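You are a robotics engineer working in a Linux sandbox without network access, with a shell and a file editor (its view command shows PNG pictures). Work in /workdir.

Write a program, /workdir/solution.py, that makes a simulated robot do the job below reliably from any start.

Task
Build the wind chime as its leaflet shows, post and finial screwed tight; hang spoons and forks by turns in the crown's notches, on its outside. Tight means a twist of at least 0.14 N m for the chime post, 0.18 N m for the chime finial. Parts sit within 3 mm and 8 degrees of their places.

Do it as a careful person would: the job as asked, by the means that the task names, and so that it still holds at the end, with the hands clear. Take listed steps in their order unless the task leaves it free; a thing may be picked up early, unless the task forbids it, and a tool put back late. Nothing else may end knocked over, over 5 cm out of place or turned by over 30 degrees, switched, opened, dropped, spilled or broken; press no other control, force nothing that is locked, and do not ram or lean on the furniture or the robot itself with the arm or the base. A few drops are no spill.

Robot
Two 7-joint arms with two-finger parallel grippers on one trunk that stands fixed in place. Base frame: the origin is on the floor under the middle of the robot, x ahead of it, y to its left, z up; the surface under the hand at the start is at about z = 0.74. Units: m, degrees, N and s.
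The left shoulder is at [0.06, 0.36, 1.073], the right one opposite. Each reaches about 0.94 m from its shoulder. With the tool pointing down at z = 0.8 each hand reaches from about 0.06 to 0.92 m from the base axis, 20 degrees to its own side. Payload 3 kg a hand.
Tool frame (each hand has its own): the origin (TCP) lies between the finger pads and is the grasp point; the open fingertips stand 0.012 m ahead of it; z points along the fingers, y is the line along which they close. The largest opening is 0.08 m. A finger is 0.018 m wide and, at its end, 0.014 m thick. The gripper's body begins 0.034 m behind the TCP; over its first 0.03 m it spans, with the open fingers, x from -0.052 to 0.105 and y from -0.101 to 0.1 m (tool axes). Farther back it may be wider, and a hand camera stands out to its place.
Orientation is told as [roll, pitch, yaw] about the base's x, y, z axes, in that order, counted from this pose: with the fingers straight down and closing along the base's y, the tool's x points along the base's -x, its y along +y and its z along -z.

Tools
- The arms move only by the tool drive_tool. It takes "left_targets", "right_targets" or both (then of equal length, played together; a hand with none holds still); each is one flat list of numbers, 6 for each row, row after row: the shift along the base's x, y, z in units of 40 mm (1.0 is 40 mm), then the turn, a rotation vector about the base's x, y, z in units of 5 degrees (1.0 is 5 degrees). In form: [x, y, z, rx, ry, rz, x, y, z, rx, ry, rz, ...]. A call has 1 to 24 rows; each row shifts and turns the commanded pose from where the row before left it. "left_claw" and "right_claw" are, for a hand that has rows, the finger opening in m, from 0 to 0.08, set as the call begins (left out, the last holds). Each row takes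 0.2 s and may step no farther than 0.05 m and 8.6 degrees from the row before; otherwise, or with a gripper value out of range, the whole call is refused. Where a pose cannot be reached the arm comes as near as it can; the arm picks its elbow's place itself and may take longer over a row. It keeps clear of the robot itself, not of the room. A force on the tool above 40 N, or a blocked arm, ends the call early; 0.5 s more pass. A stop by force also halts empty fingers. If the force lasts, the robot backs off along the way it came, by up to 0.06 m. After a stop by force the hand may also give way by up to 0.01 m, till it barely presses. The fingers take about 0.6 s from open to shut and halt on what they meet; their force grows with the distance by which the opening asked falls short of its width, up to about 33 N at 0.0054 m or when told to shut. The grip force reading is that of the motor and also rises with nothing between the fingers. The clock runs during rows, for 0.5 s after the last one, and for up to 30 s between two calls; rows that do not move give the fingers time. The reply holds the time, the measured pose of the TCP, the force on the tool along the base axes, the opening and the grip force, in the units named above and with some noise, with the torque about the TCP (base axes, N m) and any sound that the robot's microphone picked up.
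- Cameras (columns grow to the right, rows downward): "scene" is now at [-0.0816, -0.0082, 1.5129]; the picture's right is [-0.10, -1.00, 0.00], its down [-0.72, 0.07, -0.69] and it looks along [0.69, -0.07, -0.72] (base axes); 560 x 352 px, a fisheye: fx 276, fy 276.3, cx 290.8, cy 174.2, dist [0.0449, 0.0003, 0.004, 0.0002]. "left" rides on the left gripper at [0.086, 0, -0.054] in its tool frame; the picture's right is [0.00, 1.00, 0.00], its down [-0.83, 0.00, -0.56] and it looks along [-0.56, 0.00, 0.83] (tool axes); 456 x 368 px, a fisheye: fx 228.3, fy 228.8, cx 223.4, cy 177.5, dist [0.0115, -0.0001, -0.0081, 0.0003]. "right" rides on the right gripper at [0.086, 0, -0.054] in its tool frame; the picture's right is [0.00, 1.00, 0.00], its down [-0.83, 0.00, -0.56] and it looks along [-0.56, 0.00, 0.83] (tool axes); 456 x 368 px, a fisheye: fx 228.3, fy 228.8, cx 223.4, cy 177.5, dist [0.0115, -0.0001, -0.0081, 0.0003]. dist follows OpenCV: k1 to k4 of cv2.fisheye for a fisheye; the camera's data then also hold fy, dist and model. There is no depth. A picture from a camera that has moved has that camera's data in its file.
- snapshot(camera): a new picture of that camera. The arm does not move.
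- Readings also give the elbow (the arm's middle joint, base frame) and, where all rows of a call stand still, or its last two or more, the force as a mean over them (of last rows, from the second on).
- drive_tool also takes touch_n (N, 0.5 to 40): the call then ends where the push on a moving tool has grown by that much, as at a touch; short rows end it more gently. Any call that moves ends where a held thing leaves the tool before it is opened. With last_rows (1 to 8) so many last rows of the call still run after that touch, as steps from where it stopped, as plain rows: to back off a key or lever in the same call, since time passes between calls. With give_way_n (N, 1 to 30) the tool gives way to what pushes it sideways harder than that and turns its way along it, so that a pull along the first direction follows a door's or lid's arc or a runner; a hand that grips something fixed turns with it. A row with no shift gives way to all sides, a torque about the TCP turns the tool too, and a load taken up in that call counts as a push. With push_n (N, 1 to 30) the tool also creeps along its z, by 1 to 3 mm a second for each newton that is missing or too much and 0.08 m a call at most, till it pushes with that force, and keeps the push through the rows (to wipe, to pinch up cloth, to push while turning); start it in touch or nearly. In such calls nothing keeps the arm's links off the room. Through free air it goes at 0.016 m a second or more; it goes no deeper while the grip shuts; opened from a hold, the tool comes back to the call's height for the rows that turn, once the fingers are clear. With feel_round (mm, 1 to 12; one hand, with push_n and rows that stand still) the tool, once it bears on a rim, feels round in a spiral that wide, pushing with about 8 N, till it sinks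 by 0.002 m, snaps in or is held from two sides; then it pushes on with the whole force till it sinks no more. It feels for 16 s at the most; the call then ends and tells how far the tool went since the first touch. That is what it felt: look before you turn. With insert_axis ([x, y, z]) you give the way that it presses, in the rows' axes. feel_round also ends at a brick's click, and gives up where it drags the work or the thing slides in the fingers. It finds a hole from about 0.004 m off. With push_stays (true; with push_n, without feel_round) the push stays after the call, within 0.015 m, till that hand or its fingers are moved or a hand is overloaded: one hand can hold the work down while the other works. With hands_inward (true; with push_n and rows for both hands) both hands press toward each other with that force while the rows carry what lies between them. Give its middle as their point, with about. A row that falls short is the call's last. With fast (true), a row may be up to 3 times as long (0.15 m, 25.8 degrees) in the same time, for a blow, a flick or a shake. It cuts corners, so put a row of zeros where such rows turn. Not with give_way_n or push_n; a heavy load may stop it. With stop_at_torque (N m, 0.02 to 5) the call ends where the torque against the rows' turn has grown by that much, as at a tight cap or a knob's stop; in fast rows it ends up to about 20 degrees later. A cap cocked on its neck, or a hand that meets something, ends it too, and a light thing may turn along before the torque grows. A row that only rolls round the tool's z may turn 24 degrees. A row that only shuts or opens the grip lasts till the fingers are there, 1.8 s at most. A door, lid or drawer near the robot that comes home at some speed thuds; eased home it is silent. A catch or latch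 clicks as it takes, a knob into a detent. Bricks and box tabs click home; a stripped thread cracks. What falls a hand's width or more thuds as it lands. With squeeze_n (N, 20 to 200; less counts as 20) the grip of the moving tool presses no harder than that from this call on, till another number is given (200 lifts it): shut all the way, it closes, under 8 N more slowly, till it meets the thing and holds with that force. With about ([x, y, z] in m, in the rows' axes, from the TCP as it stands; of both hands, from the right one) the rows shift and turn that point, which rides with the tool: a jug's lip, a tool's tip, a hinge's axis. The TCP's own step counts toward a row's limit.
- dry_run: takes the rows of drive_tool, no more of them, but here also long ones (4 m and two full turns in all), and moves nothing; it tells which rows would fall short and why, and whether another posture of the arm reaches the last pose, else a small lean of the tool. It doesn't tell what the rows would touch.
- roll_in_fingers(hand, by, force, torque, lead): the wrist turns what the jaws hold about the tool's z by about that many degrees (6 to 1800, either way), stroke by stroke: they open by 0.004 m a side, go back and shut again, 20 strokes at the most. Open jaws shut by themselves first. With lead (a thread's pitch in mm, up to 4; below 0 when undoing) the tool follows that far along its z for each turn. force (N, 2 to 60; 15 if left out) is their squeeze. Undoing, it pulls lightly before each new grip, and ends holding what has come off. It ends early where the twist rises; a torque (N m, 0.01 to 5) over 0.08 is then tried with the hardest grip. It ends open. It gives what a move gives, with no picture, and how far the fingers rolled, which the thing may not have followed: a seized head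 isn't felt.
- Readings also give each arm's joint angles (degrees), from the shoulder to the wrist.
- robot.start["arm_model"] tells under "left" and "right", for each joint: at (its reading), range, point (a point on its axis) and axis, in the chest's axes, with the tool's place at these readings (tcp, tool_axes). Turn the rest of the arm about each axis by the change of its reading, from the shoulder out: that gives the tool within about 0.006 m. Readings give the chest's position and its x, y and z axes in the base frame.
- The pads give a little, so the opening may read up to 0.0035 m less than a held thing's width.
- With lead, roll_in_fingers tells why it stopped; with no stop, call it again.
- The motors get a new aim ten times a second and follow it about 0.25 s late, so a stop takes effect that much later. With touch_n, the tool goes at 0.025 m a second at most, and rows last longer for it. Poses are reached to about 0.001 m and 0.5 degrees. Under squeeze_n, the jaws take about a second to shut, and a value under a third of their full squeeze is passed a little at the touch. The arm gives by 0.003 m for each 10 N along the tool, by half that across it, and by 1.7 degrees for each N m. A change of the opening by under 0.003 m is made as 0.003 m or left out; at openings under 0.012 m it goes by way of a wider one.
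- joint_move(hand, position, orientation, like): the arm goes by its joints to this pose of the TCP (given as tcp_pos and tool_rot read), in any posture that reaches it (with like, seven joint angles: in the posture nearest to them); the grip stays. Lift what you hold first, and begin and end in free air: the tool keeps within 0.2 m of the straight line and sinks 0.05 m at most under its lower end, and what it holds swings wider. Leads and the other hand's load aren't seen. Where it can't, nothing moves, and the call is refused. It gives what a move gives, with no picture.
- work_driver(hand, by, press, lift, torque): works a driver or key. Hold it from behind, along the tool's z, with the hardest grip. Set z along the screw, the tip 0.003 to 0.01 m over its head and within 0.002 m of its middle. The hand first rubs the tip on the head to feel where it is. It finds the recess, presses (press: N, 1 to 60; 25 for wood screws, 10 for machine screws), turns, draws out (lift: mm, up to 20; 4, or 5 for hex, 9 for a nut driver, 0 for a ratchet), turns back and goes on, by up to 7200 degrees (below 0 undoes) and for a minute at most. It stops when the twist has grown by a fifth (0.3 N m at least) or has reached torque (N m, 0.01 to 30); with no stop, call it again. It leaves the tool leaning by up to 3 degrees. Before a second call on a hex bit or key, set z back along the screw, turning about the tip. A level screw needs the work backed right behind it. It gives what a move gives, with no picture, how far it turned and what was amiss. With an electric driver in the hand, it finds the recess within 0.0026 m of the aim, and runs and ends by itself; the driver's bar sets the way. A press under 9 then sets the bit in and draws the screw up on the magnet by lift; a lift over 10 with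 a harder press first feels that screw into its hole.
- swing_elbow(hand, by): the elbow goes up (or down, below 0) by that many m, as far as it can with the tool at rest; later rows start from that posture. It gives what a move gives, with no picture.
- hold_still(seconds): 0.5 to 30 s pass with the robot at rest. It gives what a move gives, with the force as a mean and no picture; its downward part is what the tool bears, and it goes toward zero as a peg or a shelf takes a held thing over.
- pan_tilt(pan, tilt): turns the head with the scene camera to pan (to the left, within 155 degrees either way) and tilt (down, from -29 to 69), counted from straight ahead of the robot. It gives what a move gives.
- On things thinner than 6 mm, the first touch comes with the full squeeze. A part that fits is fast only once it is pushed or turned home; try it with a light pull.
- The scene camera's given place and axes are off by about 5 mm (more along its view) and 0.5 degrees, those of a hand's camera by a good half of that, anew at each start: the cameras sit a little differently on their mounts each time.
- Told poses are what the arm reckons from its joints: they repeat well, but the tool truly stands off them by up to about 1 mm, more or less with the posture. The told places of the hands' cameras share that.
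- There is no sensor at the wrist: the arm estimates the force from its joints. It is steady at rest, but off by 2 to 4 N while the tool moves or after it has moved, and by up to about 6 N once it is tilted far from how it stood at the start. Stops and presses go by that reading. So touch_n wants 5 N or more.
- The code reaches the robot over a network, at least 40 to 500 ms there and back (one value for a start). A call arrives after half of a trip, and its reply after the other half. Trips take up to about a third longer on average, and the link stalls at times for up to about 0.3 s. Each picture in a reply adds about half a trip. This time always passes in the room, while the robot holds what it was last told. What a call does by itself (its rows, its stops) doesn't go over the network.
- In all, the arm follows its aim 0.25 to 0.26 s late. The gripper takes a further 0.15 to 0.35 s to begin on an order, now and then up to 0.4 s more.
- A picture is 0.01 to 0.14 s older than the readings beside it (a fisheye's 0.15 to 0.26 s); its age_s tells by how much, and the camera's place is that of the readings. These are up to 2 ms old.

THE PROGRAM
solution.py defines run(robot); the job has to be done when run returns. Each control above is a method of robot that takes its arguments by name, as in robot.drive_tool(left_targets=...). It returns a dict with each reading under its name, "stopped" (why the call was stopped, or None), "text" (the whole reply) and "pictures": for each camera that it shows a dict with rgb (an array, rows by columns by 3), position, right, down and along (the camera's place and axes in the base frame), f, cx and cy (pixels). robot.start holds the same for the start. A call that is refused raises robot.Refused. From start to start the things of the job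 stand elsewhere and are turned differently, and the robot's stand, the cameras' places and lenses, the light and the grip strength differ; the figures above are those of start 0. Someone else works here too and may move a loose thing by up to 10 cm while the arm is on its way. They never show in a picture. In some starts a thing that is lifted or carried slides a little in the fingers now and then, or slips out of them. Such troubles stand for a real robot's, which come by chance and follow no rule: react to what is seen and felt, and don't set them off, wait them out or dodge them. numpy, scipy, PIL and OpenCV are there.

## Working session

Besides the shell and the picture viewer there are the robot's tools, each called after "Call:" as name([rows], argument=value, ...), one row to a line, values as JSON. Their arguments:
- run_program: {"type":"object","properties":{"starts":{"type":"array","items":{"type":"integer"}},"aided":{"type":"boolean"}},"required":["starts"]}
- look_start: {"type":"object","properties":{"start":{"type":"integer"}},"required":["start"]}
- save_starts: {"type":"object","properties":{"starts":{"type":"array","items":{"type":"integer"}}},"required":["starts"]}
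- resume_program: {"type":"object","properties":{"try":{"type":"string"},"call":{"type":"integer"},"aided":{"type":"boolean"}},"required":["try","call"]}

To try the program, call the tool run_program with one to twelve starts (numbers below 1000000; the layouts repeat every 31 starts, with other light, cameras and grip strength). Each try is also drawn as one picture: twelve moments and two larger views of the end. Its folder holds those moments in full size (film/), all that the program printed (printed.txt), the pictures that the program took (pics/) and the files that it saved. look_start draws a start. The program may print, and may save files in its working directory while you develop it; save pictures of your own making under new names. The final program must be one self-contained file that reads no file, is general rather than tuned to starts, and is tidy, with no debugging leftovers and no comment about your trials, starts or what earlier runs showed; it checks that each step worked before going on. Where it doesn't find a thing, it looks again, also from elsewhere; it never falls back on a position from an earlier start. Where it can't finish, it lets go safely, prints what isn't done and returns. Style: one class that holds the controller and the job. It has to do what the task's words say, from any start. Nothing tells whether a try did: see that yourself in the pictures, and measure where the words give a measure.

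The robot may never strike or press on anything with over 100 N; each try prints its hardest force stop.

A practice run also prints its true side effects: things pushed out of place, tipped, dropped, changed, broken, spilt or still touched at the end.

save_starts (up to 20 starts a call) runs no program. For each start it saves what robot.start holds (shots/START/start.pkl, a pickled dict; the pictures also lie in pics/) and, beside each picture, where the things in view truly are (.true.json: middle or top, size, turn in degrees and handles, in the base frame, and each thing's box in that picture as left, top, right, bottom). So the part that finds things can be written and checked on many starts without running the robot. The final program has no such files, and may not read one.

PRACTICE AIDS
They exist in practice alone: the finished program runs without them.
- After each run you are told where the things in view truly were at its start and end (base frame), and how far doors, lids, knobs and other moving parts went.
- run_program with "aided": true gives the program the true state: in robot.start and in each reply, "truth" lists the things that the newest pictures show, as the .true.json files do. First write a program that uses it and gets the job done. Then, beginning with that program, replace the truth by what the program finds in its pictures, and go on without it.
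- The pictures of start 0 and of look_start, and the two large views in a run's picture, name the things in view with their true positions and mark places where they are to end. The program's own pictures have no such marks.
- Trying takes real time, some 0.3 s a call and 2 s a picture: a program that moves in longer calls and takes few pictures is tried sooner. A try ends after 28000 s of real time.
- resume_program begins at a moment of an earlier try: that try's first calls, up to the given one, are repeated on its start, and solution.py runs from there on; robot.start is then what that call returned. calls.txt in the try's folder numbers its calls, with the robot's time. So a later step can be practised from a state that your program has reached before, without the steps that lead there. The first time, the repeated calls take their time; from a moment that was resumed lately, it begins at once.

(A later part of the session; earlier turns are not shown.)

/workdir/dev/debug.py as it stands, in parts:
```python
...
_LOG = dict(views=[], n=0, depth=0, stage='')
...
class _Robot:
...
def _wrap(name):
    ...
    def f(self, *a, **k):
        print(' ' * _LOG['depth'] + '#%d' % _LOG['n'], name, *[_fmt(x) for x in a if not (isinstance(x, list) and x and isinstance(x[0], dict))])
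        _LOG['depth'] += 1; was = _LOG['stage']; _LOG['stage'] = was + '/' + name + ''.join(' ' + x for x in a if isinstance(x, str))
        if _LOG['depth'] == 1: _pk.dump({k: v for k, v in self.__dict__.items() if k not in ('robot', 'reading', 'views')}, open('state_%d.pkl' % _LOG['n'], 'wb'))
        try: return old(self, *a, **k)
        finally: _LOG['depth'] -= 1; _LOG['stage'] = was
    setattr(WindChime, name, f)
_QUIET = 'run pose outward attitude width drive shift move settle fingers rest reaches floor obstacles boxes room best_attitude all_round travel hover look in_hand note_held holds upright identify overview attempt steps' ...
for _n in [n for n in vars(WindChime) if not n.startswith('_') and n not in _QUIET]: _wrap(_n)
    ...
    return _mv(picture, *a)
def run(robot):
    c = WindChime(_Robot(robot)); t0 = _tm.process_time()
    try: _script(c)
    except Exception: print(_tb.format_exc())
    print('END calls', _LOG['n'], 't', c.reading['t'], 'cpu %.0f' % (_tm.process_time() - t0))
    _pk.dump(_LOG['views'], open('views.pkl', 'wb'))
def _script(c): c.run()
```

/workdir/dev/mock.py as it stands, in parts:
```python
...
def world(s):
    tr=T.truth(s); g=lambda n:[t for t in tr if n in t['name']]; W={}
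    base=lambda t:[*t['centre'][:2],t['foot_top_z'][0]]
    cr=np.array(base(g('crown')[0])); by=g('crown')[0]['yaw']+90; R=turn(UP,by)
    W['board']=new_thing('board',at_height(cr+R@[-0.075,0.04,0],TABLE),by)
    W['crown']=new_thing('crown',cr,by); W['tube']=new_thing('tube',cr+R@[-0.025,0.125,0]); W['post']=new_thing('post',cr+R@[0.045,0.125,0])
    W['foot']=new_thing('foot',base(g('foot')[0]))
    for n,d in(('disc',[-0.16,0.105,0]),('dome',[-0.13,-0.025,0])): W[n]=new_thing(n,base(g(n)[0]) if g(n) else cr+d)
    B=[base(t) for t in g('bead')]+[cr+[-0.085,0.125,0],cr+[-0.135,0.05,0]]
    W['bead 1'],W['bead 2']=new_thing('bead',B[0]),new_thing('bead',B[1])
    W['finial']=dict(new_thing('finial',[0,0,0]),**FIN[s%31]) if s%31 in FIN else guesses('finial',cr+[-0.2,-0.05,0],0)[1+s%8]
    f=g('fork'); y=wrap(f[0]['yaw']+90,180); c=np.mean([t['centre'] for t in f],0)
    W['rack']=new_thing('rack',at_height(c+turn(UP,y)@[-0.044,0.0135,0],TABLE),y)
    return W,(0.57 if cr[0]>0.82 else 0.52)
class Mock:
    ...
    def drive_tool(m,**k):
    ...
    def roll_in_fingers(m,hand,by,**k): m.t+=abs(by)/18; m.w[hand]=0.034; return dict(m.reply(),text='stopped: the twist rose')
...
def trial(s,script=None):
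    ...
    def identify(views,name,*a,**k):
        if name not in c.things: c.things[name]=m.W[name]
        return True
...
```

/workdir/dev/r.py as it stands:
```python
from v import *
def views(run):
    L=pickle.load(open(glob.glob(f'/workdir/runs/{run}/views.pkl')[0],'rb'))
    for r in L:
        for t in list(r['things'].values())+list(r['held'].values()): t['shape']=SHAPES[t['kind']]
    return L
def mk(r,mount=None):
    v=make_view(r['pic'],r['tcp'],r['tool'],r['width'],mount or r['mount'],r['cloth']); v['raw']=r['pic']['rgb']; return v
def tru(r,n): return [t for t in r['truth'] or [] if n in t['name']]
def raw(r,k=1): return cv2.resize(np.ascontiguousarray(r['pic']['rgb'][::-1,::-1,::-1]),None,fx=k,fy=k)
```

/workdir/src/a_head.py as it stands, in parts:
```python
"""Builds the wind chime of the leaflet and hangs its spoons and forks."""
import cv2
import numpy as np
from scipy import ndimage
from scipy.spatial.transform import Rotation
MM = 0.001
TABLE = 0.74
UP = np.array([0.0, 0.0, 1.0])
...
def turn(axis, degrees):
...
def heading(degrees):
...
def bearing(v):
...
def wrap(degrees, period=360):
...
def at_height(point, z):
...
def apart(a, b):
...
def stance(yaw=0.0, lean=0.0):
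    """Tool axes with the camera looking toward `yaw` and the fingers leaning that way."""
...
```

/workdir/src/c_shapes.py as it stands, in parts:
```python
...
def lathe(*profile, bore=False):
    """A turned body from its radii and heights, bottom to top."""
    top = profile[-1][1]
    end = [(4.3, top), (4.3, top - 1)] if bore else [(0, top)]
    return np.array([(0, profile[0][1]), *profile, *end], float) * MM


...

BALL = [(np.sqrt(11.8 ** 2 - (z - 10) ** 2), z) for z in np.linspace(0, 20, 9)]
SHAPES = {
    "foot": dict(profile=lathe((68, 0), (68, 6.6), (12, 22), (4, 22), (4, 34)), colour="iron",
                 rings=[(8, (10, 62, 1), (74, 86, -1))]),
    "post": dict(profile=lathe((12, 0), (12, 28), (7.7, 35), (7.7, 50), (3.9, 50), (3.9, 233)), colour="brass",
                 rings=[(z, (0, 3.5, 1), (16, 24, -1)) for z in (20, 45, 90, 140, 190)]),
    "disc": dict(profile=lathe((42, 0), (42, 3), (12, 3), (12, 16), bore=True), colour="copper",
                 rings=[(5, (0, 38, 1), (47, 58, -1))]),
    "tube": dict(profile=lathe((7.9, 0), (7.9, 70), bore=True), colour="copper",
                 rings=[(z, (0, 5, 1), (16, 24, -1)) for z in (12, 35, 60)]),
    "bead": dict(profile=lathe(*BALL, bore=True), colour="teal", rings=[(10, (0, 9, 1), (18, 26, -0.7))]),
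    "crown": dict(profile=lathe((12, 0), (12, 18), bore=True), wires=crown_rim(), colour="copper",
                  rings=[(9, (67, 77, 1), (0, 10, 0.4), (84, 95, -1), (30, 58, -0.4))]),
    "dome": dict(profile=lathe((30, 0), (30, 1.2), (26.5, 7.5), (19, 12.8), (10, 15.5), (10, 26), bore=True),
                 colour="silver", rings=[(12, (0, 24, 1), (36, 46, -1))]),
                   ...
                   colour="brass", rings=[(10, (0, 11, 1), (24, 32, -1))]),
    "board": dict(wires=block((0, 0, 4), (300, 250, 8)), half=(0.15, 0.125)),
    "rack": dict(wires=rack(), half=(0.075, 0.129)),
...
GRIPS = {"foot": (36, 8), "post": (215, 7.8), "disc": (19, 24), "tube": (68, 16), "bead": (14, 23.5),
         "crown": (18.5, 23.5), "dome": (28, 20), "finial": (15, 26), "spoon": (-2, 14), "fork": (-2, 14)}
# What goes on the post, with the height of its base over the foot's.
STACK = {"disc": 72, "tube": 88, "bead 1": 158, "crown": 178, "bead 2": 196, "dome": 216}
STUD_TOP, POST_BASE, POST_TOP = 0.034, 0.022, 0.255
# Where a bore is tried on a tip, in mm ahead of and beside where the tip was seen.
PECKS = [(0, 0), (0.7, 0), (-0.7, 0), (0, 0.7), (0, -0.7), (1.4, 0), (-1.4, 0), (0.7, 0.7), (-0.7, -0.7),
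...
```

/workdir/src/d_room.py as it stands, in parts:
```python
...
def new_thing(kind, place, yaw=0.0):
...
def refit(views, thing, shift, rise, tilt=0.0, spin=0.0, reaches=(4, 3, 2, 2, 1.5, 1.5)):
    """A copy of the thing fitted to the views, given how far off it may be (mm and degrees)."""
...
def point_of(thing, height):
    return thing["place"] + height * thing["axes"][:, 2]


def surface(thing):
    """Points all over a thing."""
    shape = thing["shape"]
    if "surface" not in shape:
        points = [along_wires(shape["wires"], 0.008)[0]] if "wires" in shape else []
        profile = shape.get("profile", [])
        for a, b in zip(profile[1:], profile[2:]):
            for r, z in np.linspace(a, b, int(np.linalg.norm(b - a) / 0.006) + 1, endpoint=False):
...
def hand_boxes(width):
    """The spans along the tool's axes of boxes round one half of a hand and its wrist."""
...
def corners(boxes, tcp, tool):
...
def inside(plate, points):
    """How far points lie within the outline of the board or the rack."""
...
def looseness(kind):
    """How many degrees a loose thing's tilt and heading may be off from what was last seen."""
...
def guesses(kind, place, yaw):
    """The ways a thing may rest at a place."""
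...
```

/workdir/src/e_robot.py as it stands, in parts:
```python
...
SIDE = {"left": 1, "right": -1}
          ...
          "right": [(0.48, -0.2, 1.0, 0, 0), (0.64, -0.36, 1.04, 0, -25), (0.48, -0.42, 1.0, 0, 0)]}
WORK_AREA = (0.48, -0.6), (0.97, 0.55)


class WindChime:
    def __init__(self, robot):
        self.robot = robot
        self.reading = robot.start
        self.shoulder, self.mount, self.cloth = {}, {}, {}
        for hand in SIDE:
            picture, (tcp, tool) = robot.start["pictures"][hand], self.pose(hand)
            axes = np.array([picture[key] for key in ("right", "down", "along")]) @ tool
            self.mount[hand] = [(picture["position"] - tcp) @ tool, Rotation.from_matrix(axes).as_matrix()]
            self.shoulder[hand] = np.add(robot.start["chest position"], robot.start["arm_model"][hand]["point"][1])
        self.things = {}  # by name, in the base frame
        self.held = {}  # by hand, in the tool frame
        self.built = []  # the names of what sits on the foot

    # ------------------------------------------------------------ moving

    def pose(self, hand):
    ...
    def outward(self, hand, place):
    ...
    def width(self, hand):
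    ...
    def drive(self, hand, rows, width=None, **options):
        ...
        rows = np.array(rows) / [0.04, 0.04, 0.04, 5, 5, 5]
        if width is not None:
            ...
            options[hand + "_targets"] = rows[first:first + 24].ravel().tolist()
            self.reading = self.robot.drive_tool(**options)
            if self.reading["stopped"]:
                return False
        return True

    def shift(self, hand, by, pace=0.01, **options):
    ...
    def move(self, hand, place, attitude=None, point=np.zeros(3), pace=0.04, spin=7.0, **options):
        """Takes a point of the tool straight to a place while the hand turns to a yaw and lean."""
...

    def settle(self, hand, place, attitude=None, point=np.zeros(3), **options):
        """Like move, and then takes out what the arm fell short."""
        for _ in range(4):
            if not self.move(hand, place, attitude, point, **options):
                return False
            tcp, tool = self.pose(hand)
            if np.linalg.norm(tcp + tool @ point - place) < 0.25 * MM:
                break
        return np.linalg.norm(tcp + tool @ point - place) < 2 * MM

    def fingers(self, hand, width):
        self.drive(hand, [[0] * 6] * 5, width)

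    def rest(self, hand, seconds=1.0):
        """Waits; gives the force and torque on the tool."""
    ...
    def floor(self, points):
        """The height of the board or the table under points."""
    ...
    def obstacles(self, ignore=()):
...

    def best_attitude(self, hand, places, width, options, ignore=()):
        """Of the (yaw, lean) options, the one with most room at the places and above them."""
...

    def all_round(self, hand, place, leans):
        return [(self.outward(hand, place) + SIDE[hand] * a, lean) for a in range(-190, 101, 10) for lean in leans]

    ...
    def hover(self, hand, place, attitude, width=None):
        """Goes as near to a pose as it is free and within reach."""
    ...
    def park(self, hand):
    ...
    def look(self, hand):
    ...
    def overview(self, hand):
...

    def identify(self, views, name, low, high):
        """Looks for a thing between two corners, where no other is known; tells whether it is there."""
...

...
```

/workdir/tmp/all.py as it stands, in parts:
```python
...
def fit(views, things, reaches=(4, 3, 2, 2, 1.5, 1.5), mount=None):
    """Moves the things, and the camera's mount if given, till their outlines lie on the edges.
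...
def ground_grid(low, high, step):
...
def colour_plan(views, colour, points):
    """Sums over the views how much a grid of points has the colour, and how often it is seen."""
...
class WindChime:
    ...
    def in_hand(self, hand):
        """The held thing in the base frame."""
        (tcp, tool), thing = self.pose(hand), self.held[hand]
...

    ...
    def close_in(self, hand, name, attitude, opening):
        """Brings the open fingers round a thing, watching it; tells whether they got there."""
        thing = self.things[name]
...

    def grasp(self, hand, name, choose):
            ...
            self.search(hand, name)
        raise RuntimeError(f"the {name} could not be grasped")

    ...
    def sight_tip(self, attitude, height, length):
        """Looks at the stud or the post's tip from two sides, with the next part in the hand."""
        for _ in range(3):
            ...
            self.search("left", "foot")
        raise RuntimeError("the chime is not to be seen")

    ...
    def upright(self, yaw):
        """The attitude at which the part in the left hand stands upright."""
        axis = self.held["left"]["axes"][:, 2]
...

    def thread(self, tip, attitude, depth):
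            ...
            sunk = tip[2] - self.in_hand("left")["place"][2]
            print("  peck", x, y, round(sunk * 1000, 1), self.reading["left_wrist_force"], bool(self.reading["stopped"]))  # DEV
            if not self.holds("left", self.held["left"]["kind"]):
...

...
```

View /workdir/tmp/a.png

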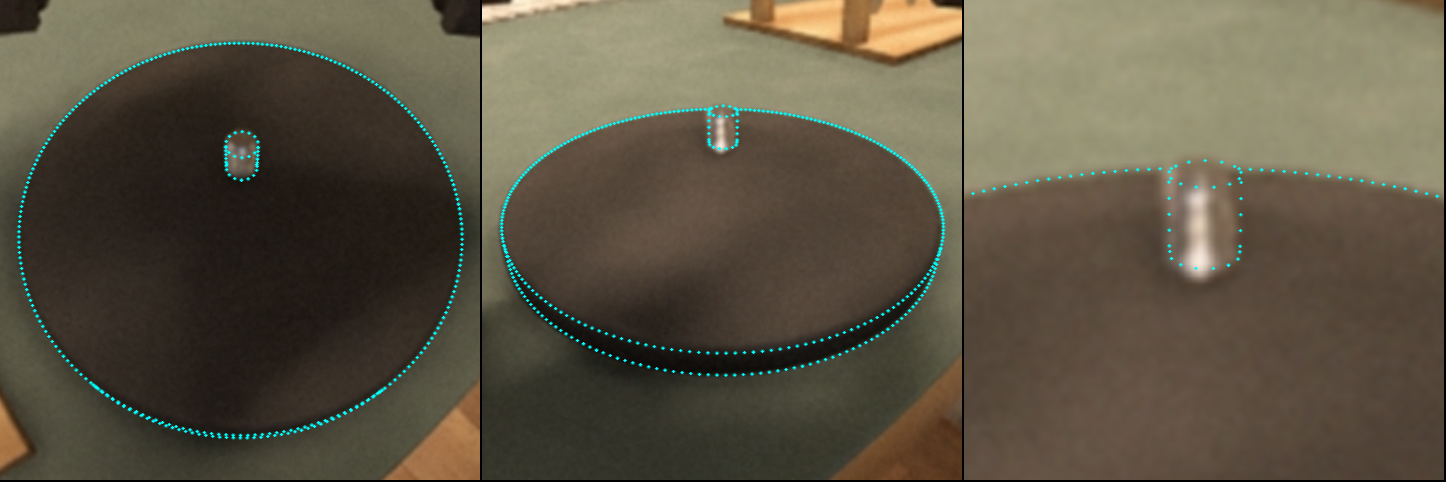

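```bash
cd /workdir
python - <<'E'
s=open('src/c_shapes.py').read()
s=s.replace("[(4.3, top), (4.3, top - 1)]","[(4, top), (4, top - 1)]")
s=s.replace("BALL = [(np.sqrt(11.8 ** 2 - (z - 10) ** 2), z) for z in np.linspace(0, 20, 9)]","BALL = [(8, 0), (10.2, 2.5), (11.3, 5), (12, 10), (11.3, 15), (10.2, 17.3), (8, 19.6)]")
s=s.replace("lathe((42, 0), (42, 3), (12, 3), (12, 16), bore=True)","lathe((41.6, 0), (41.6, 3), (11.8, 3), (11.8, 15.8), bore=True)")
s=s.replace("lathe((7.9, 0), (7.9, 70), bore=True)","lathe((7.8, 0), (7.8, 70), bore=True)")
s=s.replace("lathe((12, 0), (12, 18), bore=True)","lathe((11.8, 0), (11.8, 18), bore=True)")
s=s.replace("lathe((30, 0), (30, 1.2), (26.5, 7.5), (19, 12.8), (10, 15.5), (10, 26), bore=True)","lathe((29.5, 0), (29.5, 1.2), (26.5, 7.5), (19.6, 12.8), (9.8, 15.5), (9.8, 26), bore=True)")
s=s.replace('''    "board": dict(''','''    "peg": dict(profile=lathe((3.5, 0), (3.5, 16))),
    "board": dict(''')
s=s.replace('''"dome": 216}''','''"dome": 216, "finial": 242}''')
s=s[:s.index("# Where a bore is tried")]+'''# Where a bore is tried on a tip, in steps ahead of and beside where the tip was seen.
PECKS = [(0, 0), (-1, 0), (1, 0), (0, 1), (0, -1), (-1, -1), (1, 1), (-1, 1), (1, -1), (-2, 0), (2, 0), (0, 2), (0, -2)]
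# The tops of the handles in the rack's axes.
SLOTS = {f"{kind} {k + 1}": MM * np.array([x, y - 54 * k, 160])
         for kind, x, y in (("spoon", -44.5, 94.5), ("fork", 35.5, 67.5)) for k in range(4)}
'''
open('src/c_shapes.py','w').write(s)

s=open('src/e_robot.py').read()
s=s.replace('''            self.reading = self.robot.drive_tool(**options)
            if self.reading["stopped"]:
''','''            self.reading = self.robot.drive_tool(**options)
            if hand in self.held and not self.holds(hand, self.held[hand]["kind"]):
                raise RuntimeError(f"the {self.let_go(hand)} slipped out of the fingers")
            if self.reading["stopped"]:
''')
old=s[s.index("    def settle("):s.index("    def fingers(")]
s=s.replace(old,'''    def settle(self, hand, place, attitude=None, point=np.zeros(3), **options):
        """Like move, and then takes out what the arm fell short."""
        arrived = self.move(hand, place, attitude, point, **options)
        for _ in range(4):
            tcp, tool = self.pose(hand)
            miss = place - tcp - tool @ point
            if not arrived or np.hypot(np.linalg.norm(miss[:2]), miss[2] / 2) < 0.3 * MM:
                break
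            arrived = self.shift(hand, 0.8 * miss)
        return arrived and np.linalg.norm(miss) < 2 * MM

''')
old=s[s.index("    def best_attitude("):s.index("    def all_round(")]
s=s.replace(old,'''    def best_grip(self, hand, places, width, options, ignore=()):
        """Of the (yaw, lean) options, the one with most room at the places and above them.

        Gives it with a small shift of the grasp point that keeps the fingers off the floor and off edges.
        """
        boxes, points, best = self.boxes(hand, width), self.obstacles(ignore), (-1, None)
        for (yaw, lean), back in itertools.product(options, (0, 0.003, -0.003)):
            tool, wound = stance(yaw, lean), yaw - self.outward(hand, places[0])
            ends = corners(boxes, places[0] - back * heading(yaw), tool)
            rise = max((self.floor(ends) + 0.0015 - ends[:, 2]).max(), 0)
            offset = rise * UP - back * heading(yaw)
            cost = 1e-5 * abs(wound) + 1e-4 * abs(lean) + abs(back) + rise
            if rise > 0.009 or not -115 < -SIDE[hand] * wound < 205 or 0.014 - cost < best[0]:
                continue
            if all(self.reaches(hand, place + h * UP, tool) for place in places for h in (0, 0.08)):
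                room = min(self.room(boxes, place + offset + h * UP, tool, points)
                           for place in places for h in (0, 0.02, 0.05, 0.09, 0.14))
                if room > 0.003 and min(room, 0.014) - cost > best[0]:
                    best = min(room, 0.014) - cost, ((yaw, lean), offset)
        return best[1]

''')
old=s[s.index("    def identify("):]
s=s.replace(old,'''    def note(self, name, thing):
        """Keeps a thing's place, and with it that of whatever stands on it."""
        if name == "foot":
            for other in self.built:
                self.things[other]["place"] = self.things[other]["place"] + thing["place"] - self.things[name]["place"]
        if name == "rack":
            for other in self.racked:
                place = thing["place"] + thing["axes"] @ SLOTS[other]
                self.things[other] = dict(new_thing(other.split()[0], place), axes=thing["axes"])
        self.things[name] = thing

    def identify(self, views, name, low, high):
        """Looks for a thing between two corners, where no other is known; tells whether it is there."""
        kind, best = name.split()[0], (0.55, None)
        finder = plate_candidates if kind in ("board", "rack") else round_candidates
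        others = [thing for other, thing in self.things.items()
                  if other != name and other not in self.built and thing["kind"] in GRIPS and "profile" in thing["shape"]]
        for place, yaw, score in finder(views, SHAPES[kind], low, high, 5):
            if any(apart(place, thing["place"]) < thing["shape"]["profile"][:, 0].max() + 0.008 for thing in others):
                continue
            if finder is round_candidates:
                place = at_height(place, self.floor(place))
            for guess in guesses(kind, place, yaw):
                thing = refit(views, guess, 6, 1.5, *looseness(kind), reaches=(5, 4, 3, 2, 2))
                merit = thing["support"] + 0.5 * score
                print("   cand", name, place.round(3), round(float(score), 2), round(thing["support"], 2), thing["axes"][:, 2].round(2))  # DEV
                if merit > best[0]:
                    best = merit, thing
        if best[1]:
            self.note(name, best[1])
        return best[1] is not None

    def search(self, hand, name):
        """Finds a thing anew: first round where it was, then all over the table."""
        if name in self.racked:
            name = "rack"
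        if name in self.things:
            middle, views = self.things[name]["place"], []
            yaw = self.outward(hand, middle)
            for aside in (-0.06, 0.06):
                self.hover(hand, at_height(middle, 1.0) - 0.06 * heading(yaw) + aside * heading(yaw + 90), (yaw, 0))
                views.append(self.look(hand))
            if self.identify(views, name, middle[:2] - 0.14, middle[:2] + 0.14):
                return
        for eye in sorted(SIDE, key=lambda other: other != hand):
            if eye != hand:
                self.park(hand)
            found = self.identify(self.overview(eye), name, *WORK_AREA)
            if eye != hand:
                self.park(eye)
            if found:
                return
        raise RuntimeError(f"the {name} is not to be found")

    def calibrate(self, hand, views, names):
        """Finds how the hand's camera truly sits, from things seen with the hand turned variously."""
        names, mount = [name for name in names if name in self.things], list(self.mount[hand])
        things = [dict(self.things[name]) for name in names]
        for name, thing in zip(names, things):
            thing["place"] = at_height(thing["place"], TABLE if name == "rack" else self.floor(thing["place"]))
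            thing["slack"] = np.array([0.006, 0.006, 0.0003, 0, 0, looseness(name)[1]])
        fit(views, things, (6, 5, 4, 3, 3, 2, 2, 1.5), mount)
        print("mount", hand, (mount[0] * 1000).round(2), [round(t["support"], 2) for t in things], things[0]["place"])  # DEV
        if max((thing["support"] for thing in things), default=0) < 0.5:
            return False
        self.mount[hand] = mount
        for name, thing in zip(names, things):
            self.note(name, thing)
        return True

    def survey(self):
        """Finds all things of the job."""
        for hand in SIDE:
            self.move(hand, at_height(self.pose(hand)[0], 1.08), width=0.08)
        self.park("right")
        for hand, (names, marks, extra) in LOOKOUT.items():
            views = self.views[hand] = self.overview(hand)
            low, high = np.array(WORK_AREA)
            for name in marks:
                if name not in self.things:
                    self.identify(views, name, *HOMES.get(name, WORK_AREA))
            for yaw, y in extra:
                self.hover(hand, (0.66, y, 1.04), (yaw, 0))
                views.append(self.look(hand))
            self.calibrate(hand, views, marks[hand == "left":])
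            for name in names:
                if name not in self.things or name == "board":
                    if not self.identify(views, name, *HOMES.get(name, WORK_AREA)):
                        self.search(hand, name)
            self.park(hand)
''').replace("            low, high = np.array(WORK_AREA)\n","")
s=s.replace('''WORK_AREA = (0.48, -0.6), (0.97, 0.55)
''','''WORK_AREA = (0.48, -0.6), (0.97, 0.55)
HOMES = {"board": ((0.55, -0.1), (0.95, 0.5)), "rack": ((0.55, -0.6), (0.95, -0.1))}
# What each hand has to find, what it first takes its bearings from, and its turned views as (yaw, y).
LOOKOUT = {"left": (["board", "crown", "foot", "tube", "disc", "bead 1", "bead 2", "post", "dome", "finial"],
                    ["board", "crown", "foot", "tube"], [(-60, 0.34), (60, 0.05)]),
           "right": (["rack"], ["foot", "rack"], [(60, -0.4), (-60, -0.12)])}
''')
s=s.replace("self.shoulder, self.mount, self.cloth = {}, {}, {}","self.shoulder, self.mount, self.cloth, self.views = {}, {}, {}, {}")
s=s.replace('''what sits on the foot
''','''what sits on the foot
        self.racked = list(SLOTS)  # the names of what hangs in the rack
''')
open('src/e_robot.py','w').write(s)
s=open('src/a_head.py').read()
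s=s.replace("import cv2\n","import itertools\n\nimport cv2\n")
open('src/a_head.py','w').write(s)
s=open('src/d_room.py').read()
s=s.replace('''    return thing["place"] + height * thing["axes"][:, 2]
''','''    return thing["place"] + height * thing["axes"][:, 2]


def grasp_point(thing):
    return point_of(thing, GRIPS[thing["kind"]][0] * MM)


def stands(thing):
    return thing["axes"][2, 2] > 0.9
''')
open('src/d_room.py','w').write(s)
E
cat > src/f_job.py <<'E'

    # ------------------------------------------------------------ taking hold and letting go

    def in_hand(self, hand):
        """The held thing in the base frame."""
        (tcp, tool), thing = self.pose(hand), self.held[hand]
        return dict(thing, place=tcp + tool @ thing["place"], axes=tool @ thing["axes"])

    def note_held(self, hand, thing):
        """Keeps how a thing lies in the hand; the fingers have centred it."""
        tcp, tool = self.pose(hand)
        held = dict(thing, place=(thing["place"] - tcp) @ tool, axes=tool.T @ thing["axes"])
        held["axes"] = turn(np.cross(held["axes"][:, 2], (0, 1, 0)), -np.degrees(held["axes"][1, 2])) @ held["axes"]
        held["place"] = (grasp_point(thing) - tcp) @ tool * (1, 0, 1) - grasp_point(held) + held["place"]
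        self.held[hand] = held

    def holds(self, hand, kind):
        return abs(self.width(hand) + 0.001 - GRIPS[kind][1] * MM) < 0.0035

    def let_go(self, hand):
        """Counts the held thing among the others again; gives its name."""
        thing = self.in_hand(hand)
        del self.held[hand]
        self.things[thing["name"]] = thing
        return thing["name"]

    def release(self, hand):
        self.let_go(hand)
        self.fingers(hand, self.width(hand) + 0.014)

    def close_in(self, hand, name, plan, opening):
        """Brings the open fingers round a thing, watching it; tells whether they got there."""
        thing, views = self.things[name], []
        loose, grip = looseness(thing["kind"]), plan(thing, opening)
        if grip is None:
            return False
        self.hover(hand, grasp_point(thing) + 0.075 * UP, grip[0], 0.08)
        for rise, reaches in ((0.03, (6, 5, 4, 3, 2, 2)), (0, (4, 3, 2, 2, 1.5)), (None, (2, 1.5, 1.5))):
            views.append(self.look(hand))
            thing = refit(views, thing, 3, 0.7, *loose, reaches=reaches)
            print("  close", name, thing["place"].round(4), thing["axes"][:, 2].round(3), round(thing["support"], 2))  # DEV
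            if thing["support"] < 0.35:
                break
            self.note(name, thing)
            place = grasp_point(thing) + grip[1]
            if rise is None:
                return self.settle(hand, place, pace=0.002)
            options = dict(pace=0.005, touch_n=7) if rise == 0 else {}
            if not self.move(hand, place + rise * UP, grip[0], width=opening, **options):
                break
        self.shift(hand, 0.04 * UP)
        return False

    def grasp(self, hand, name, plan):
        """Shuts the fingers on a thing; `plan` gives the grip for the thing as it was last seen."""
        kind = name.split()[0]
        opening = GRIPS[kind][1] * MM + 0.016
        for _ in range(3):
            if self.close_in(hand, name, plan, opening):
                self.fingers(hand, 0)
                if self.holds(hand, kind):
                    self.note_held(hand, dict(self.things.pop(name), name=name, lean=self.attitude(hand)[1]))
                    return
                self.fingers(hand, opening)
                self.shift(hand, 0.04 * UP)
            self.search(hand, name)
        raise RuntimeError(f"the {name} could not be grasped")

    def check_held(self, hand):
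        """Sees whether the held thing has slid in the fingers."""
        before = self.in_hand(hand)
        spin = looseness(before["kind"])[1] * stands(before)
        thing = refit([self.look(hand)], before, 2, 0.3, 1.5, spin, reaches=(3, 2, 2, 1.5, 1.5))
        old = self.held[hand]  # DEV
        print("  held", (old["place"] * 1000).round(2), ((thing["place"] - self.pose(hand)[0]) @ self.pose(hand)[1] * 1000).round(2), old["axes"][:, 2].round(3), (thing["axes"][:, 2] @ self.pose(hand)[1]).round(3), round(thing["support"], 2))  # DEV
        if before["kind"] not in ("bead", "finial"):
            self.note_held(hand, thing)

    def put_down(self, hand, yaws):
        """Sets the held thing down on the freest patch of the board, with the hand at one of the yaws."""
        board, held = self.things["board"], self.held[hand]
        spots = board["place"] + ground_grid((-0.12, -0.095), (0.12, 0.095), 0.01).reshape(-1, 3) @ board["axes"].T
        points = self.obstacles(["board"])[:, :2]
        free = np.minimum(spatial.cKDTree(points).query(spots[:, :2])[0], 1.5 * inside(board, spots))
        lowest = (surface(held) @ stance(0, held["lean"]).T)[:, 2].min()
        for spot in spots[np.argsort(-free)[:60:3]]:
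            place = at_height(spot, self.floor(spot) - lowest + 0.002)
            grip = self.best_grip(hand, [place], self.width(hand) + 0.014, [(yaw, held["lean"]) for yaw in yaws])
            if grip:
                self.hover(hand, place + 0.03 * UP, grip[0])
                self.move(hand, place - 0.002 * UP, grip[0], pace=0.003, touch_n=5)
                self.release(hand)
                self.shift(hand, 0.04 * UP)
                return
        raise RuntimeError(f"there is no room to set down the {held['name']}")

    def lay_aside(self, name):
        """Moves a part to a free place, pointing so that it can be picked up and turned upright there."""
        def plan(thing, opening):
            yaws = [bearing(thing["axes"][:, 2]) + 180 * k for k in range(-2, 3)]
            options = (self.all_round("left", thing["place"], (0, 10, 20)) if stands(thing)
                       else itertools.product(yaws, (0, 12, -12, 24, -24)))
            return self.best_grip("left", [grasp_point(thing)], opening, options, [name])

        self.grasp("left", name, plan)
        self.shift("left", 0.03 * UP)
        pointing = bearing(self.in_hand("left")["axes"][:, 2]) - self.attitude("left")[0]
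        wanted = self.outward("left", self.things["board"]["place"]) + np.array([-120, -150, -90, 90, -180])
        self.put_down("left", wrap(wanted - pointing + 60) - 60)

    # ------------------------------------------------------------ the foot

    def spot_margins(self):
        """A grid on the table; how well the foot could be built on at each place; how free that is."""
        step, foot, rack = 0.004, self.things["foot"]["place"], self.things["rack"]
        grid = ground_grid((0.42, -0.4), (0.96, 0.3), step) + TABLE * UP
        cloth, seen = colour_plan(self.views["left"] + self.views["right"], "cloth", grid)
        free = ndimage.binary_fill_holes(ndimage.median_filter(cloth > 0.3 * seen, 3))
        for place, radius in self.first_seen:
            free |= np.linalg.norm(grid - place, axis=-1) < radius
        free &= (inside(self.things["board"], grid) < 0) & (inside(rack, grid) < 0)
        free = ndimage.distance_transform_edt(free) * step - 0.07
        way = np.linspace(foot, grid, 12)[2:]
        way = ndimage.map_coordinates(free, np.moveaxis((way - grid[0, 0])[..., :2] / step, -1, 0), order=1).min(0)
        left, right = (np.linalg.norm((grid - self.shoulder[hand])[..., :2], axis=-1) for hand in SIDE)
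        beside_rack = np.linalg.norm(grid - rack["place"] - rack["axes"] @ (-0.04, 0.195, 0), axis=-1)
        margins = [2 * free, 6 * way, 0.775 - left, 0.7 - right, (beside_rack - 0.08) / 2, (-inside(rack, grid) - 0.09) / 2]
        return grid.reshape(-1, 3), np.min(margins, axis=0).ravel()

    def slide_foot(self, spot):
        """Pulls the foot by its stud toward a spot, if it can be with a finger behind the stud."""
        def plan(foot, opening):
            start = grasp_point(foot)
            way = (at_height(spot, start[2]) - start) * (1 if across else min(1, 0.05 / apart(spot, start)))
            options = self.all_round(hand, start, (0, 10, 20, 26))
            options = [o for o in options if not across or abs(wrap(o[0] - bearing(way) - 90, 180)) < 16]
            return self.best_grip(hand, np.linspace(start, start + way, 4), opening, options, ["foot"])

        for across, hand in itertools.product((True, False), ("right", "left")):
            if plan(self.things["foot"], 0.024):
                self.grasp(hand, "foot", plan)
                way = at_height(spot - self.in_hand(hand)["place"], 0)
                self.shift(hand, way * (1 if across else min(1, 0.05 / np.linalg.norm(way))), pace=0.012)
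                self.release(hand)
                self.shift(hand, 0.07 * UP, pace=0.03)
                self.confirm_chime(hand, 8)
                self.park(hand)
                return
        raise RuntimeError("the foot's stud is out of reach")

    def confirm_chime(self, hand, slack=2):
        """Looks whether the foot is where it was, and finds it if not; tells whether it was."""
        foot = dict(self.things["foot"], behind=[self.things[name] for name in self.built if name in STACK])
        foot = refit([self.look(hand)], foot, slack, 0.1, reaches=(slack + 3, slack + 1, 4, 3, 2, 2))
        print("  chime", foot["place"], round(foot["support"], 2))  # DEV
        if foot["support"] < 0.4:
            self.search(hand, "foot")
        elif slack > 2:
            self.note("foot", dict(foot, behind=[]))
        return foot["support"] >= 0.4

    def study_foot(self, hand):
        """Calibrates a hand's camera closely on the foot; tells whether the foot was in its place."""
        foot, views = self.things["foot"]["place"], []
        for wound, lean, back in ((-70, 0, 0), (0, 0, 0), (70, 0, 0), (0, 30, 0.05)):
            yaw = self.outward(hand, foot) + wound
            self.hover(hand, foot + 0.085 * UP - back * heading(yaw), (yaw, lean), 0.08)
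            views.append(self.look(hand))
        done = self.calibrate(hand, views, ["foot"])
        if not done:
            self.search(hand, "foot")
        self.park(hand)
        return done

    def place_foot(self):
        """Brings the foot to where both hands can work all round it."""
        for _ in range(10):
            foot = self.things["foot"]["place"]
            spots, merit = self.spot_margins()
            spot = spots[merit.argmax()]
            print("spot", spot, merit.max().round(3))  # DEV
            if merit[np.linalg.norm(spots - foot, axis=1).argmin()] >= min(merit.max() - 0.012, 0.01):
                self.studied += [hand for hand in ("right", "left") if hand not in self.studied and self.study_foot(hand)]
                if len(self.studied) == 2 and apart(foot, self.things["foot"]["place"]) < 0.01:
                    return
                continue
            for name in STACK:
                part = self.things[name]
                nearest = np.linalg.norm(surface(part)[:, None, :2] - np.linspace(foot, spot, 12)[:, :2], axis=-1)
                if nearest.min() < 0.078:
                    self.lay_aside(name)
                    self.park("left")
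            self.slide_foot(spot)
        raise RuntimeError("the foot does not stay where it can be built on")

    # ------------------------------------------------------------ threading

    def take_part(self, name, height):
        """Lifts a part with the left hand so that it can be held upright at a height over the foot."""
        over = point_of(self.things["foot"], height + 0.025 + GRIPS[name.split()[0]][0] * MM)
        yaw = self.outward("left", over)
        leans = [lean for lean in (0, 8, 16, 24, 28) if self.reaches("left", over, stance(yaw, lean))]

        def plan(thing, opening):
            options = (self.all_round("left", thing["place"], leans) if stands(thing)
                       else [(bearing(thing["axes"][:, 2]) + 360 * k, -46) for k in (-1, 0, 1)])
            return self.best_grip("left", [grasp_point(thing)], opening, options, [name])

        if "left" not in self.held:
            if not stands(self.things[name]):
                self.search("left", name)
            thing = self.things[name]
            if not stands(thing) and (abs(thing["axes"][2, 2]) > 0.15 or not plan(thing, 0.042)):
                self.lay_aside(name)
            self.grasp("left", name, plan)
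            base = self.in_hand("left")["place"]
            self.shift("left", 0.03 * UP)
            if name in ("post", "tube"):
                self.things.setdefault("peg of the " + name, new_thing("peg", base))
        self.check_held("left")
        return yaw - 45 * (self.upright(yaw)[1] > 35)

    def upright(self, yaw):
        """The attitude at which the part in the left hand stands upright."""
        axis = self.held["left"]["axes"][:, 2]
        return yaw, np.degrees(np.arctan2(-axis[0], -axis[2]))

    def sight_tip(self, yaw, height, length):
        """Looks at the stud or the post's tip from two sides, with the next part in the hand."""
        attitude = self.upright(yaw)
        for _ in range(3):
            foot, views = self.things["foot"], []
            shape = dict(profile=lathe((3.9, (height - length) / MM), (3.9, height / MM))) if length else foot["shape"]
            base = stance(*attitude) @ self.held["left"]["place"]
            for aside in (0.055, -0.055):
                self.hover("left", point_of(foot, height + 0.025) - base + aside * heading(yaw + 90), attitude)
                views.append(self.look("left"))
            tip = refit(views, dict(foot, shape=shape), 3, 0.7, reaches=(5, 4, 3, 2, 1.5, 1.5))
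            print("  tip", tip["place"].round(4), round(tip["support"], 2))  # DEV
            if tip["support"] > 0.35:
                self.note("foot", dict(foot, place=at_height(tip["place"], foot["place"][2])))
                self.check_held("left")
                return point_of(tip, height)
            self.search("left", "foot")
        raise RuntimeError("the chime is not to be seen")

    def peck(self, tip, attitude, first, last, step):
        """Lowers the held part's bore from one depth on the tip to another, trying places round about."""
        base, axes = self.held["left"]["place"], turn(UP, attitude[0])
        for x, y in PECKS:
            aim = tip + axes @ (x * step, y * step, -first)
            self.settle("left", aim, attitude if (x, y) == (0, 0) and first < 0 else None, base, pace=0.006)
            self.shift("left", (first - last) * UP, pace=0.001, touch_n=5)
            reached = self.in_hand("left")["place"]
            print("  peck", first, x, y, ((reached - tip) @ axes * 1000).round(1), self.reading["left_wrist_force"], bool(self.reading["stopped"]))  # DEV
            if tip[2] - reached[2] > first + 0.0065:
                return at_height(reached, tip[2])
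            self.shift("left", (aim[2] - reached[2]) * UP)
        self.shift("left", 0.03 * UP)
        raise RuntimeError(f"the {self.held['left']['name']} does not go on")

    def thread(self, name, height, length):
        """Puts a part's bore over the stud or the post's tip; gives the tip and the hand's attitude."""
        yaw = self.take_part(name, height)
        tip = self.sight_tip(yaw, height, length)
        attitude = self.upright(yaw)
        self.move("left", tip + 0.02 * UP, attitude, self.held["left"]["place"], pace=0.02)
        return self.peck(tip, attitude, -0.003, 0.006, 0.0007), attitude

    def build_in(self, name, height):
        self.things[name] = dict(self.things[name], place=point_of(self.things["foot"], height))
        if name not in self.built:
            self.built.append(name)

    def stack_part(self, name):
        """Slides a part down the post to its seat."""
        seat = STACK[name] * MM
        tip, attitude = self.thread(name, POST_TOP, min(POST_TOP - seat, 0.06))
        self.peck(tip, attitude, 0.007, 0.017, 0.0005)
        drop = self.in_hand("left")["place"][2] - (tip[2] - POST_TOP + seat) - 0.002
        way = min(drop, self.pose("left")[0][2] - tip[2] + 0.028)
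        self.shift("left", -way * UP, pace=0.004, touch_n=8)
        if drop - way > 0.06:
            self.lower_aslant(name, seat + TABLE + 0.025, attitude[0] - 75)
        else:
            self.release("left")
            self.shift("left", (tip[2] + 0.03 - self.pose("left")[0][2]) * UP)
        foot, yaw = self.things["foot"], self.outward("left", tip)
        self.things[name] = new_thing(name.split()[0], point_of(foot, seat), bearing(self.things[name]["axes"][:, 0]))
        self.hover("left", tip + 0.02 * UP - 0.05 * heading(yaw), (yaw, 0), 0.08)
        part = refit([self.look("left")], self.things[name], 0.5, 3, 0, 3 * looseness(name)[1], (5, 4, 3, 2, 2))
        print("  seat", name, ((part["place"] - self.things[name]["place"]) * 1000).round(1), round(part["support"], 2))  # DEV
        self.things[name] = part
        self.build_in(name, seat)

    def lower_aslant(self, name, lowest, yaw):
        """Tips the hand aside of the post, round the part in its fingers, and takes that down."""
        hand, attitude = "left", (yaw, 58)
        part = self.in_hand(hand)
        tcp, tool = self.pose(hand)
        pivot = point_of(part, min(part["shape"]["profile"][:, 1].max() - 0.004, (tcp - part["place"])[2]))
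        self.let_go(hand)
        self.move(hand, pivot, attitude, (pivot - tcp) @ tool, spin=3)
        tcp, boxes = self.pose(hand)[0], hand_boxes(0.04)
        points, way = self.obstacles(["post", name]), 0
        while way < part["place"][2] - lowest and self.room(boxes, tcp - way * UP, stance(*attitude), points) > 0.008:
            way += 0.005
        self.shift(hand, -way * UP, pace=0.005, touch_n=8)
        self.fingers(hand, 0.04)
        self.shift(hand, 0.03 * UP - 0.07 * heading(yaw), pace=0.02)

    # ------------------------------------------------------------ screwing

    def screw_down(self, height, degrees, **options):
        """Rolls what stands on the chime's axis at a height down its thread."""
        foot = self.things["foot"]
        attitude = self.outward("left", foot["place"]), 0
        self.move("left", point_of(foot, height + 0.045), attitude, width=0.045)
        self.settle("left", point_of(foot, height), attitude, pace=0.005, touch_n=7)
        self.reading = self.robot.roll_in_fingers(hand="left", by=degrees, lead=1.25, **options)

    def fit_post(self):
        """Stands the post on the stud and screws it down."""
        self.thread("post", STUD_TOP, 0)
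        self.release("left")
        self.shift("left", 0.04 * UP)
        self.build_in("post", POST_BASE)
        self.screw_down(POST_TOP - 0.012, 1440, force=15)
        self.shift("left", 0.05 * UP)

    def tighten_post(self):
        """Turns the post by its thick socket, from the side."""
        hand, lean, point = "left", -72, np.array([0, 0, 0.004])
        socket = point_of(self.things["foot"], 0.053)
        boxes, points = hand_boxes(0.04), self.obstacles(["foot", "post"])

        def room(first):
            return min(self.room(boxes, socket + out * (heading(yaw) + 0.3 * UP), stance(yaw, lean), points)
                       for yaw in (first, first - 20, first - 40) for out in (0, 0.03, 0.07))

        first = max(self.outward(hand, socket) - np.arange(105, 170, 8), key=lambda yaw: min(room(yaw), 0.015))
        last = first - 40
        self.hover(hand, socket + 0.11 * heading(first) + 0.3 * UP, (first, 0), 0.04)
        self.move(hand, socket + 0.09 * heading(first) + 0.15 * UP, (first, lean))
        self.move(hand, socket + 0.06 * heading(first) + 0.02 * UP, (first, lean))
        self.confirm_chime(hand)
        for _ in range(2):
            self.settle(hand, socket, (first, lean), point, pace=0.005, touch_n=7)
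            self.look(hand)  # DEV
            self.fingers(hand, 0)
            self.move(hand, socket, (last, lean), point, spin=2)
            before = self.rest(hand)
            self.fingers(hand, 0.04)
            after = self.rest(hand)
            print("twist", before, after)  # DEV
            if before[1][2] - after[1][2] > 0.17:
                break
        self.move(hand, socket + 0.07 * heading(last) + 0.03 * UP, (last, lean))
        self.move(hand, socket + 0.1 * heading(last) + 0.2 * UP, (last, lean))
        self.move(hand, socket + 0.11 * heading(first) + 0.3 * UP, (first, 0))

    def fit_finial(self):
        """Sets the finial on the post and screws it tight."""
        seat = STACK["finial"] * MM
        tip, attitude = self.thread("finial", POST_TOP, 0.012)
        self.shift("left", -0.004 * UP, pace=0.001, touch_n=5)
        print("  sunk", (tip - self.in_hand("left")["place"]) * 1000)  # DEV
        self.release("left")
        self.shift("left", -0.05 * self.pose("left")[1][:, 2])
        self.look("left")  # DEV
        self.things["finial"]["axes"] = np.eye(3)
        self.build_in("finial", seat)
        self.screw_down(seat + 0.02, 1800, force=15, torque=0.2)
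        self.look("left")  # DEV
        self.shift("left", 0.05 * UP)
        self.park("left")

    # ------------------------------------------------------------ hanging the cutlery

    def hung_at(self, kind, notch):
        """A spoon or fork as it hangs in the notch that lies toward a bearing from the crown's middle."""
        crown = self.things["crown"]
        notch += wrap(bearing(crown["axes"][:, 0]) - notch, 45)
        return new_thing(kind, crown["place"] + 0.0745 * heading(notch) + 0.0357 * UP, notch + 180)

    def unhook(self, name):
        """Takes a spoon or fork off its rail."""
        def plan(thing, opening):
            options = [(bearing(thing["axes"][:, 0]), lean) for lean in (0, 6, 12, 18, 24)]
            return self.best_grip("right", [grasp_point(thing)], opening, options, [name])

        self.grasp("right", name, plan)
        self.shift("right", 0.016 * UP, pace=0.004)
        self.racked.remove(name)
        self.shift("right", -0.018 * heading(self.attitude("right")[0]), pace=0.005)
        self.shift("right", 0.04 * UP, pace=0.02)

    def hang(self, name, yaw):
        """Hooks a spoon or fork into the notch at which the hand has about this yaw."""
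        hand, kind = "right", name.split()[0]
        if hand not in self.held:
            self.unhook(name)
        views = []
        for out, rise, aside in ((0.035, 0.045, 0.025), (0.022, 0.022, 0)):
            goal, lean = self.hung_at(kind, yaw + 180), self.held[hand]["lean"]
            yaw += wrap(bearing(goal["axes"][:, 0]) - yaw)
            place = goal["place"] - stance(yaw, lean) @ self.held[hand]["place"] + goal["axes"] @ (-out, aside, rise)
            if views:
                self.move(hand, place, (yaw, lean), pace=0.015)
            else:
                self.hover(hand, place, (yaw, lean))
            views.append(self.look(hand))
            self.things["crown"] = refit(views, self.things["crown"], 2, 1, 0.3, 4, (6, 5, 4, 3, 2, 1.5))
            print("  crown", self.things["crown"]["place"], round(bearing(self.things["crown"]["axes"][:, 0]), 1), round(self.things["crown"]["support"], 2))  # DEV
        self.check_held(hand)
        goal, top = self.hung_at(kind, yaw + 180), self.held[hand]["place"]
        yaw += wrap(bearing(goal["axes"][:, 0]) - yaw)
        hook = top + self.held[hand]["axes"] @ (0, 0, -0.03)
        self.settle(hand, point_of(goal, -0.03) + 0.019 * UP, (yaw, lean), hook, pace=0.005)
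        self.look(hand)  # DEV
        self.shift(hand, -0.0195 * UP, pace=0.002, touch_n=5)
        print("  hook", (self.in_hand(hand)["place"] - goal["place"]) @ goal["axes"] * 1000)  # DEV
        self.release(hand)
        self.shift(hand, 0.03 * UP - 0.01 * heading(yaw))
        hung = refit([self.look(hand)], goal, 1.5, 1.5, 3, 3)
        print("  hung", (hung["place"] - goal["place"]) @ goal["axes"] * 1000, hung["axes"][:, 2], round(hung["support"], 2))  # DEV
        self.things[name] = goal
        self.built.append(name)

    def hang_cutlery(self):
        """Spoons go into every other notch, then forks between them."""
        first = self.outward("right", self.things["foot"]["place"]) - 112.5
        first += wrap(bearing(self.things["crown"]["axes"][:, 0]) - first, 45)
        for name, notch in zip(SLOTS, (1, 3, 5, 7, 0, 2, 4, 6)):
            self.attempt(self.hang, name, first + 45 * notch)
        self.park("right")

    # ------------------------------------------------------------ the whole job

    def attempt(self, step, *arguments):
        for _ in range(1):
            step(*arguments)

    def run(self):
        self.survey()
        self.first_seen = [(self.things["foot"]["place"], 0.078), (self.things["finial"]["place"], 0.04)]
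        self.studied = []
        self.place_foot()
        self.fit_post()
        self.tighten_post()
        for name in list(STACK)[:-1]:
            self.stack_part(name)
        self.fit_finial()
        self.hang_cutlery()


def run(robot):
    WindChime(robot).run()
E
sed -i 's/from scipy import ndimage/from scipy import ndimage, spatial/' src/a_head.py
python - <<'E'
s=open('/workdir/dev/debug.py').read()
s=s.replace("best_attitude all_round","best_grip note let_go hung_at build_in spot_margins all_round").replace("        _LOG['depth'] += 1;","        _LOG['depth'] += 1;")
s=s[:s.index("def run(robot):")]+'''def run(robot):
    import contextlib, io
    c = WindChime(_Robot(robot)); t0 = _tm.process_time(); o = io.StringIO(); end = ''
    with contextlib.redirect_stdout(o):
        try: _script(c)
        except Exception: end = _tb.format_exc(); print(end)
    open('log.txt', 'w').write(o.getvalue())
    print(*[l for l in o.getvalue().split('\\n') if l.startswith(('Not done', 'Trouble'))], end[-160:], 'END cpu %.0f' % (_tm.process_time() - t0), sep='\\n')
    _pk.dump(_LOG['views'], open('views.pkl', 'wb'))
def _script(c): c.run()
'''
s=s.replace("if k not in ('robot', 'reading', 'views')","if k not in ('robot', 'reading')").replace("if _LOG['depth'] == 1: _pk.dump({k: v for k, v in self.__dict__.items() if k not in ('robot', 'reading')}","if _LOG['depth'] == 1: _pk.dump({k: v for k, v in self.__dict__.items() if k not in ('robot', 'reading', 'views')}")
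open('/workdir/dev/debug.py','w').write(s)
s=open('/workdir/dev/mock.py').read()
s=s.replace("if name not in c.things: c.things[name]=m.W[name]","if name not in c.things: c.note(name,m.W[name])")
s=s.replace("B=[base(t) for t in g('bead')]+","B=[[*b[:2],round(b[2],3)] for b in map(base,g('bead'))]+")
open('/workdir/dev/mock.py','w').write(s)
E
cd dev && timeout 550 python mock.py 0 1 2 3 4 5 6 7 11 2>&1 | cut -c1-200 | head -50
```

```text
0 t596 n218 cpu1  FAIL 1235, in run
    self.fit_finial()
    ~~~~~~~~~~~~~~~^^
  File "/workdir/tmp/all.py", line 1147, in fit_finial
    tip, attitude = self.thread("finial", POST_TOP, 0.012)
                    ~~~~~~~~~~~^^^^^^^^^^^^^^^^^^^^^^^^^^^
  File "/workdir/tmp/all.py", line 1046, in thread
    yaw = self.take_part(name, height)
  File "/workdir/tmp/all.py", line 996, in take_part
    self.lay_aside(name)
    ~~~~~~~~~~~~~~^^^^^^
  File "/workdir/tmp/all.py", line 887, in lay_aside
    self.grasp("left", name, plan)
    ~~~~~~~~~~^^^^^^^^^^^^^^^^^^^^
  File "/workdir/tmp/all.py", line 849, in grasp
    raise RuntimeError(f"the {name} could not be grasped")
RuntimeError: the finial could not be grasped


1 t783 n254 cpu1  FAIL y", line 1236, in run
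    self.hang_cutlery()
    ~~~~~~~~~~~~~~~~~^^
  File "/workdir/tmp/all.py", line 1217, in hang_cutlery
    self.attempt(self.hang, name, first + 45 * notch)
    ~~~~~~~~~~~~^^^^^^^^^^^^^^^^^^^^^^^^^^^^^^^^^^^^^
  File "/workdir/tmp/all.py", line 1224, in attempt
    step(*arguments)
    ~~~~^^^^^^^^^^^^
  File "/workdir/tmp/all.py", line 1184, in hang
    self.unhook(name)
    ~~~~~~~~~~~^^^^^^
  File "/workdir/tmp/all.py", line 1174, in unhook
    self.grasp("right", name, plan)
    ~~~~~~~~~~^^^^^^^^^^^^^^^^^^^^^
  File "/workdir/tmp/all.py", line 849, in grasp
    raise RuntimeError(f"the {name} could not be grasped")
RuntimeError: the spoon 1 could not be grasped


2 t754 n242 cpu1 [('reach', 'right', [0.77, -0.03, 1.05])] FAIL y", line 1236, in run
    self.hang_cutlery()
    ~~~~~~~~~~~~~~~~~^^
  File "/workdir/tmp/all.py", line 1217, in hang_cutlery
    self.attempt(self.hang, name, first + 45 * notch)
    ~~~~~~~~~~~~^^^^^^^^^^^^^^^^^^^^^^^^^^^^^^^^^^^^^
  File "/workdir/tmp/all.py", line 1224, in attempt
    step(*arguments)
    ~~~~^^^^^^^^^^^^
  File "/workdir/tmp/all.py", line 1184, in hang
    self.unhook(name)
```

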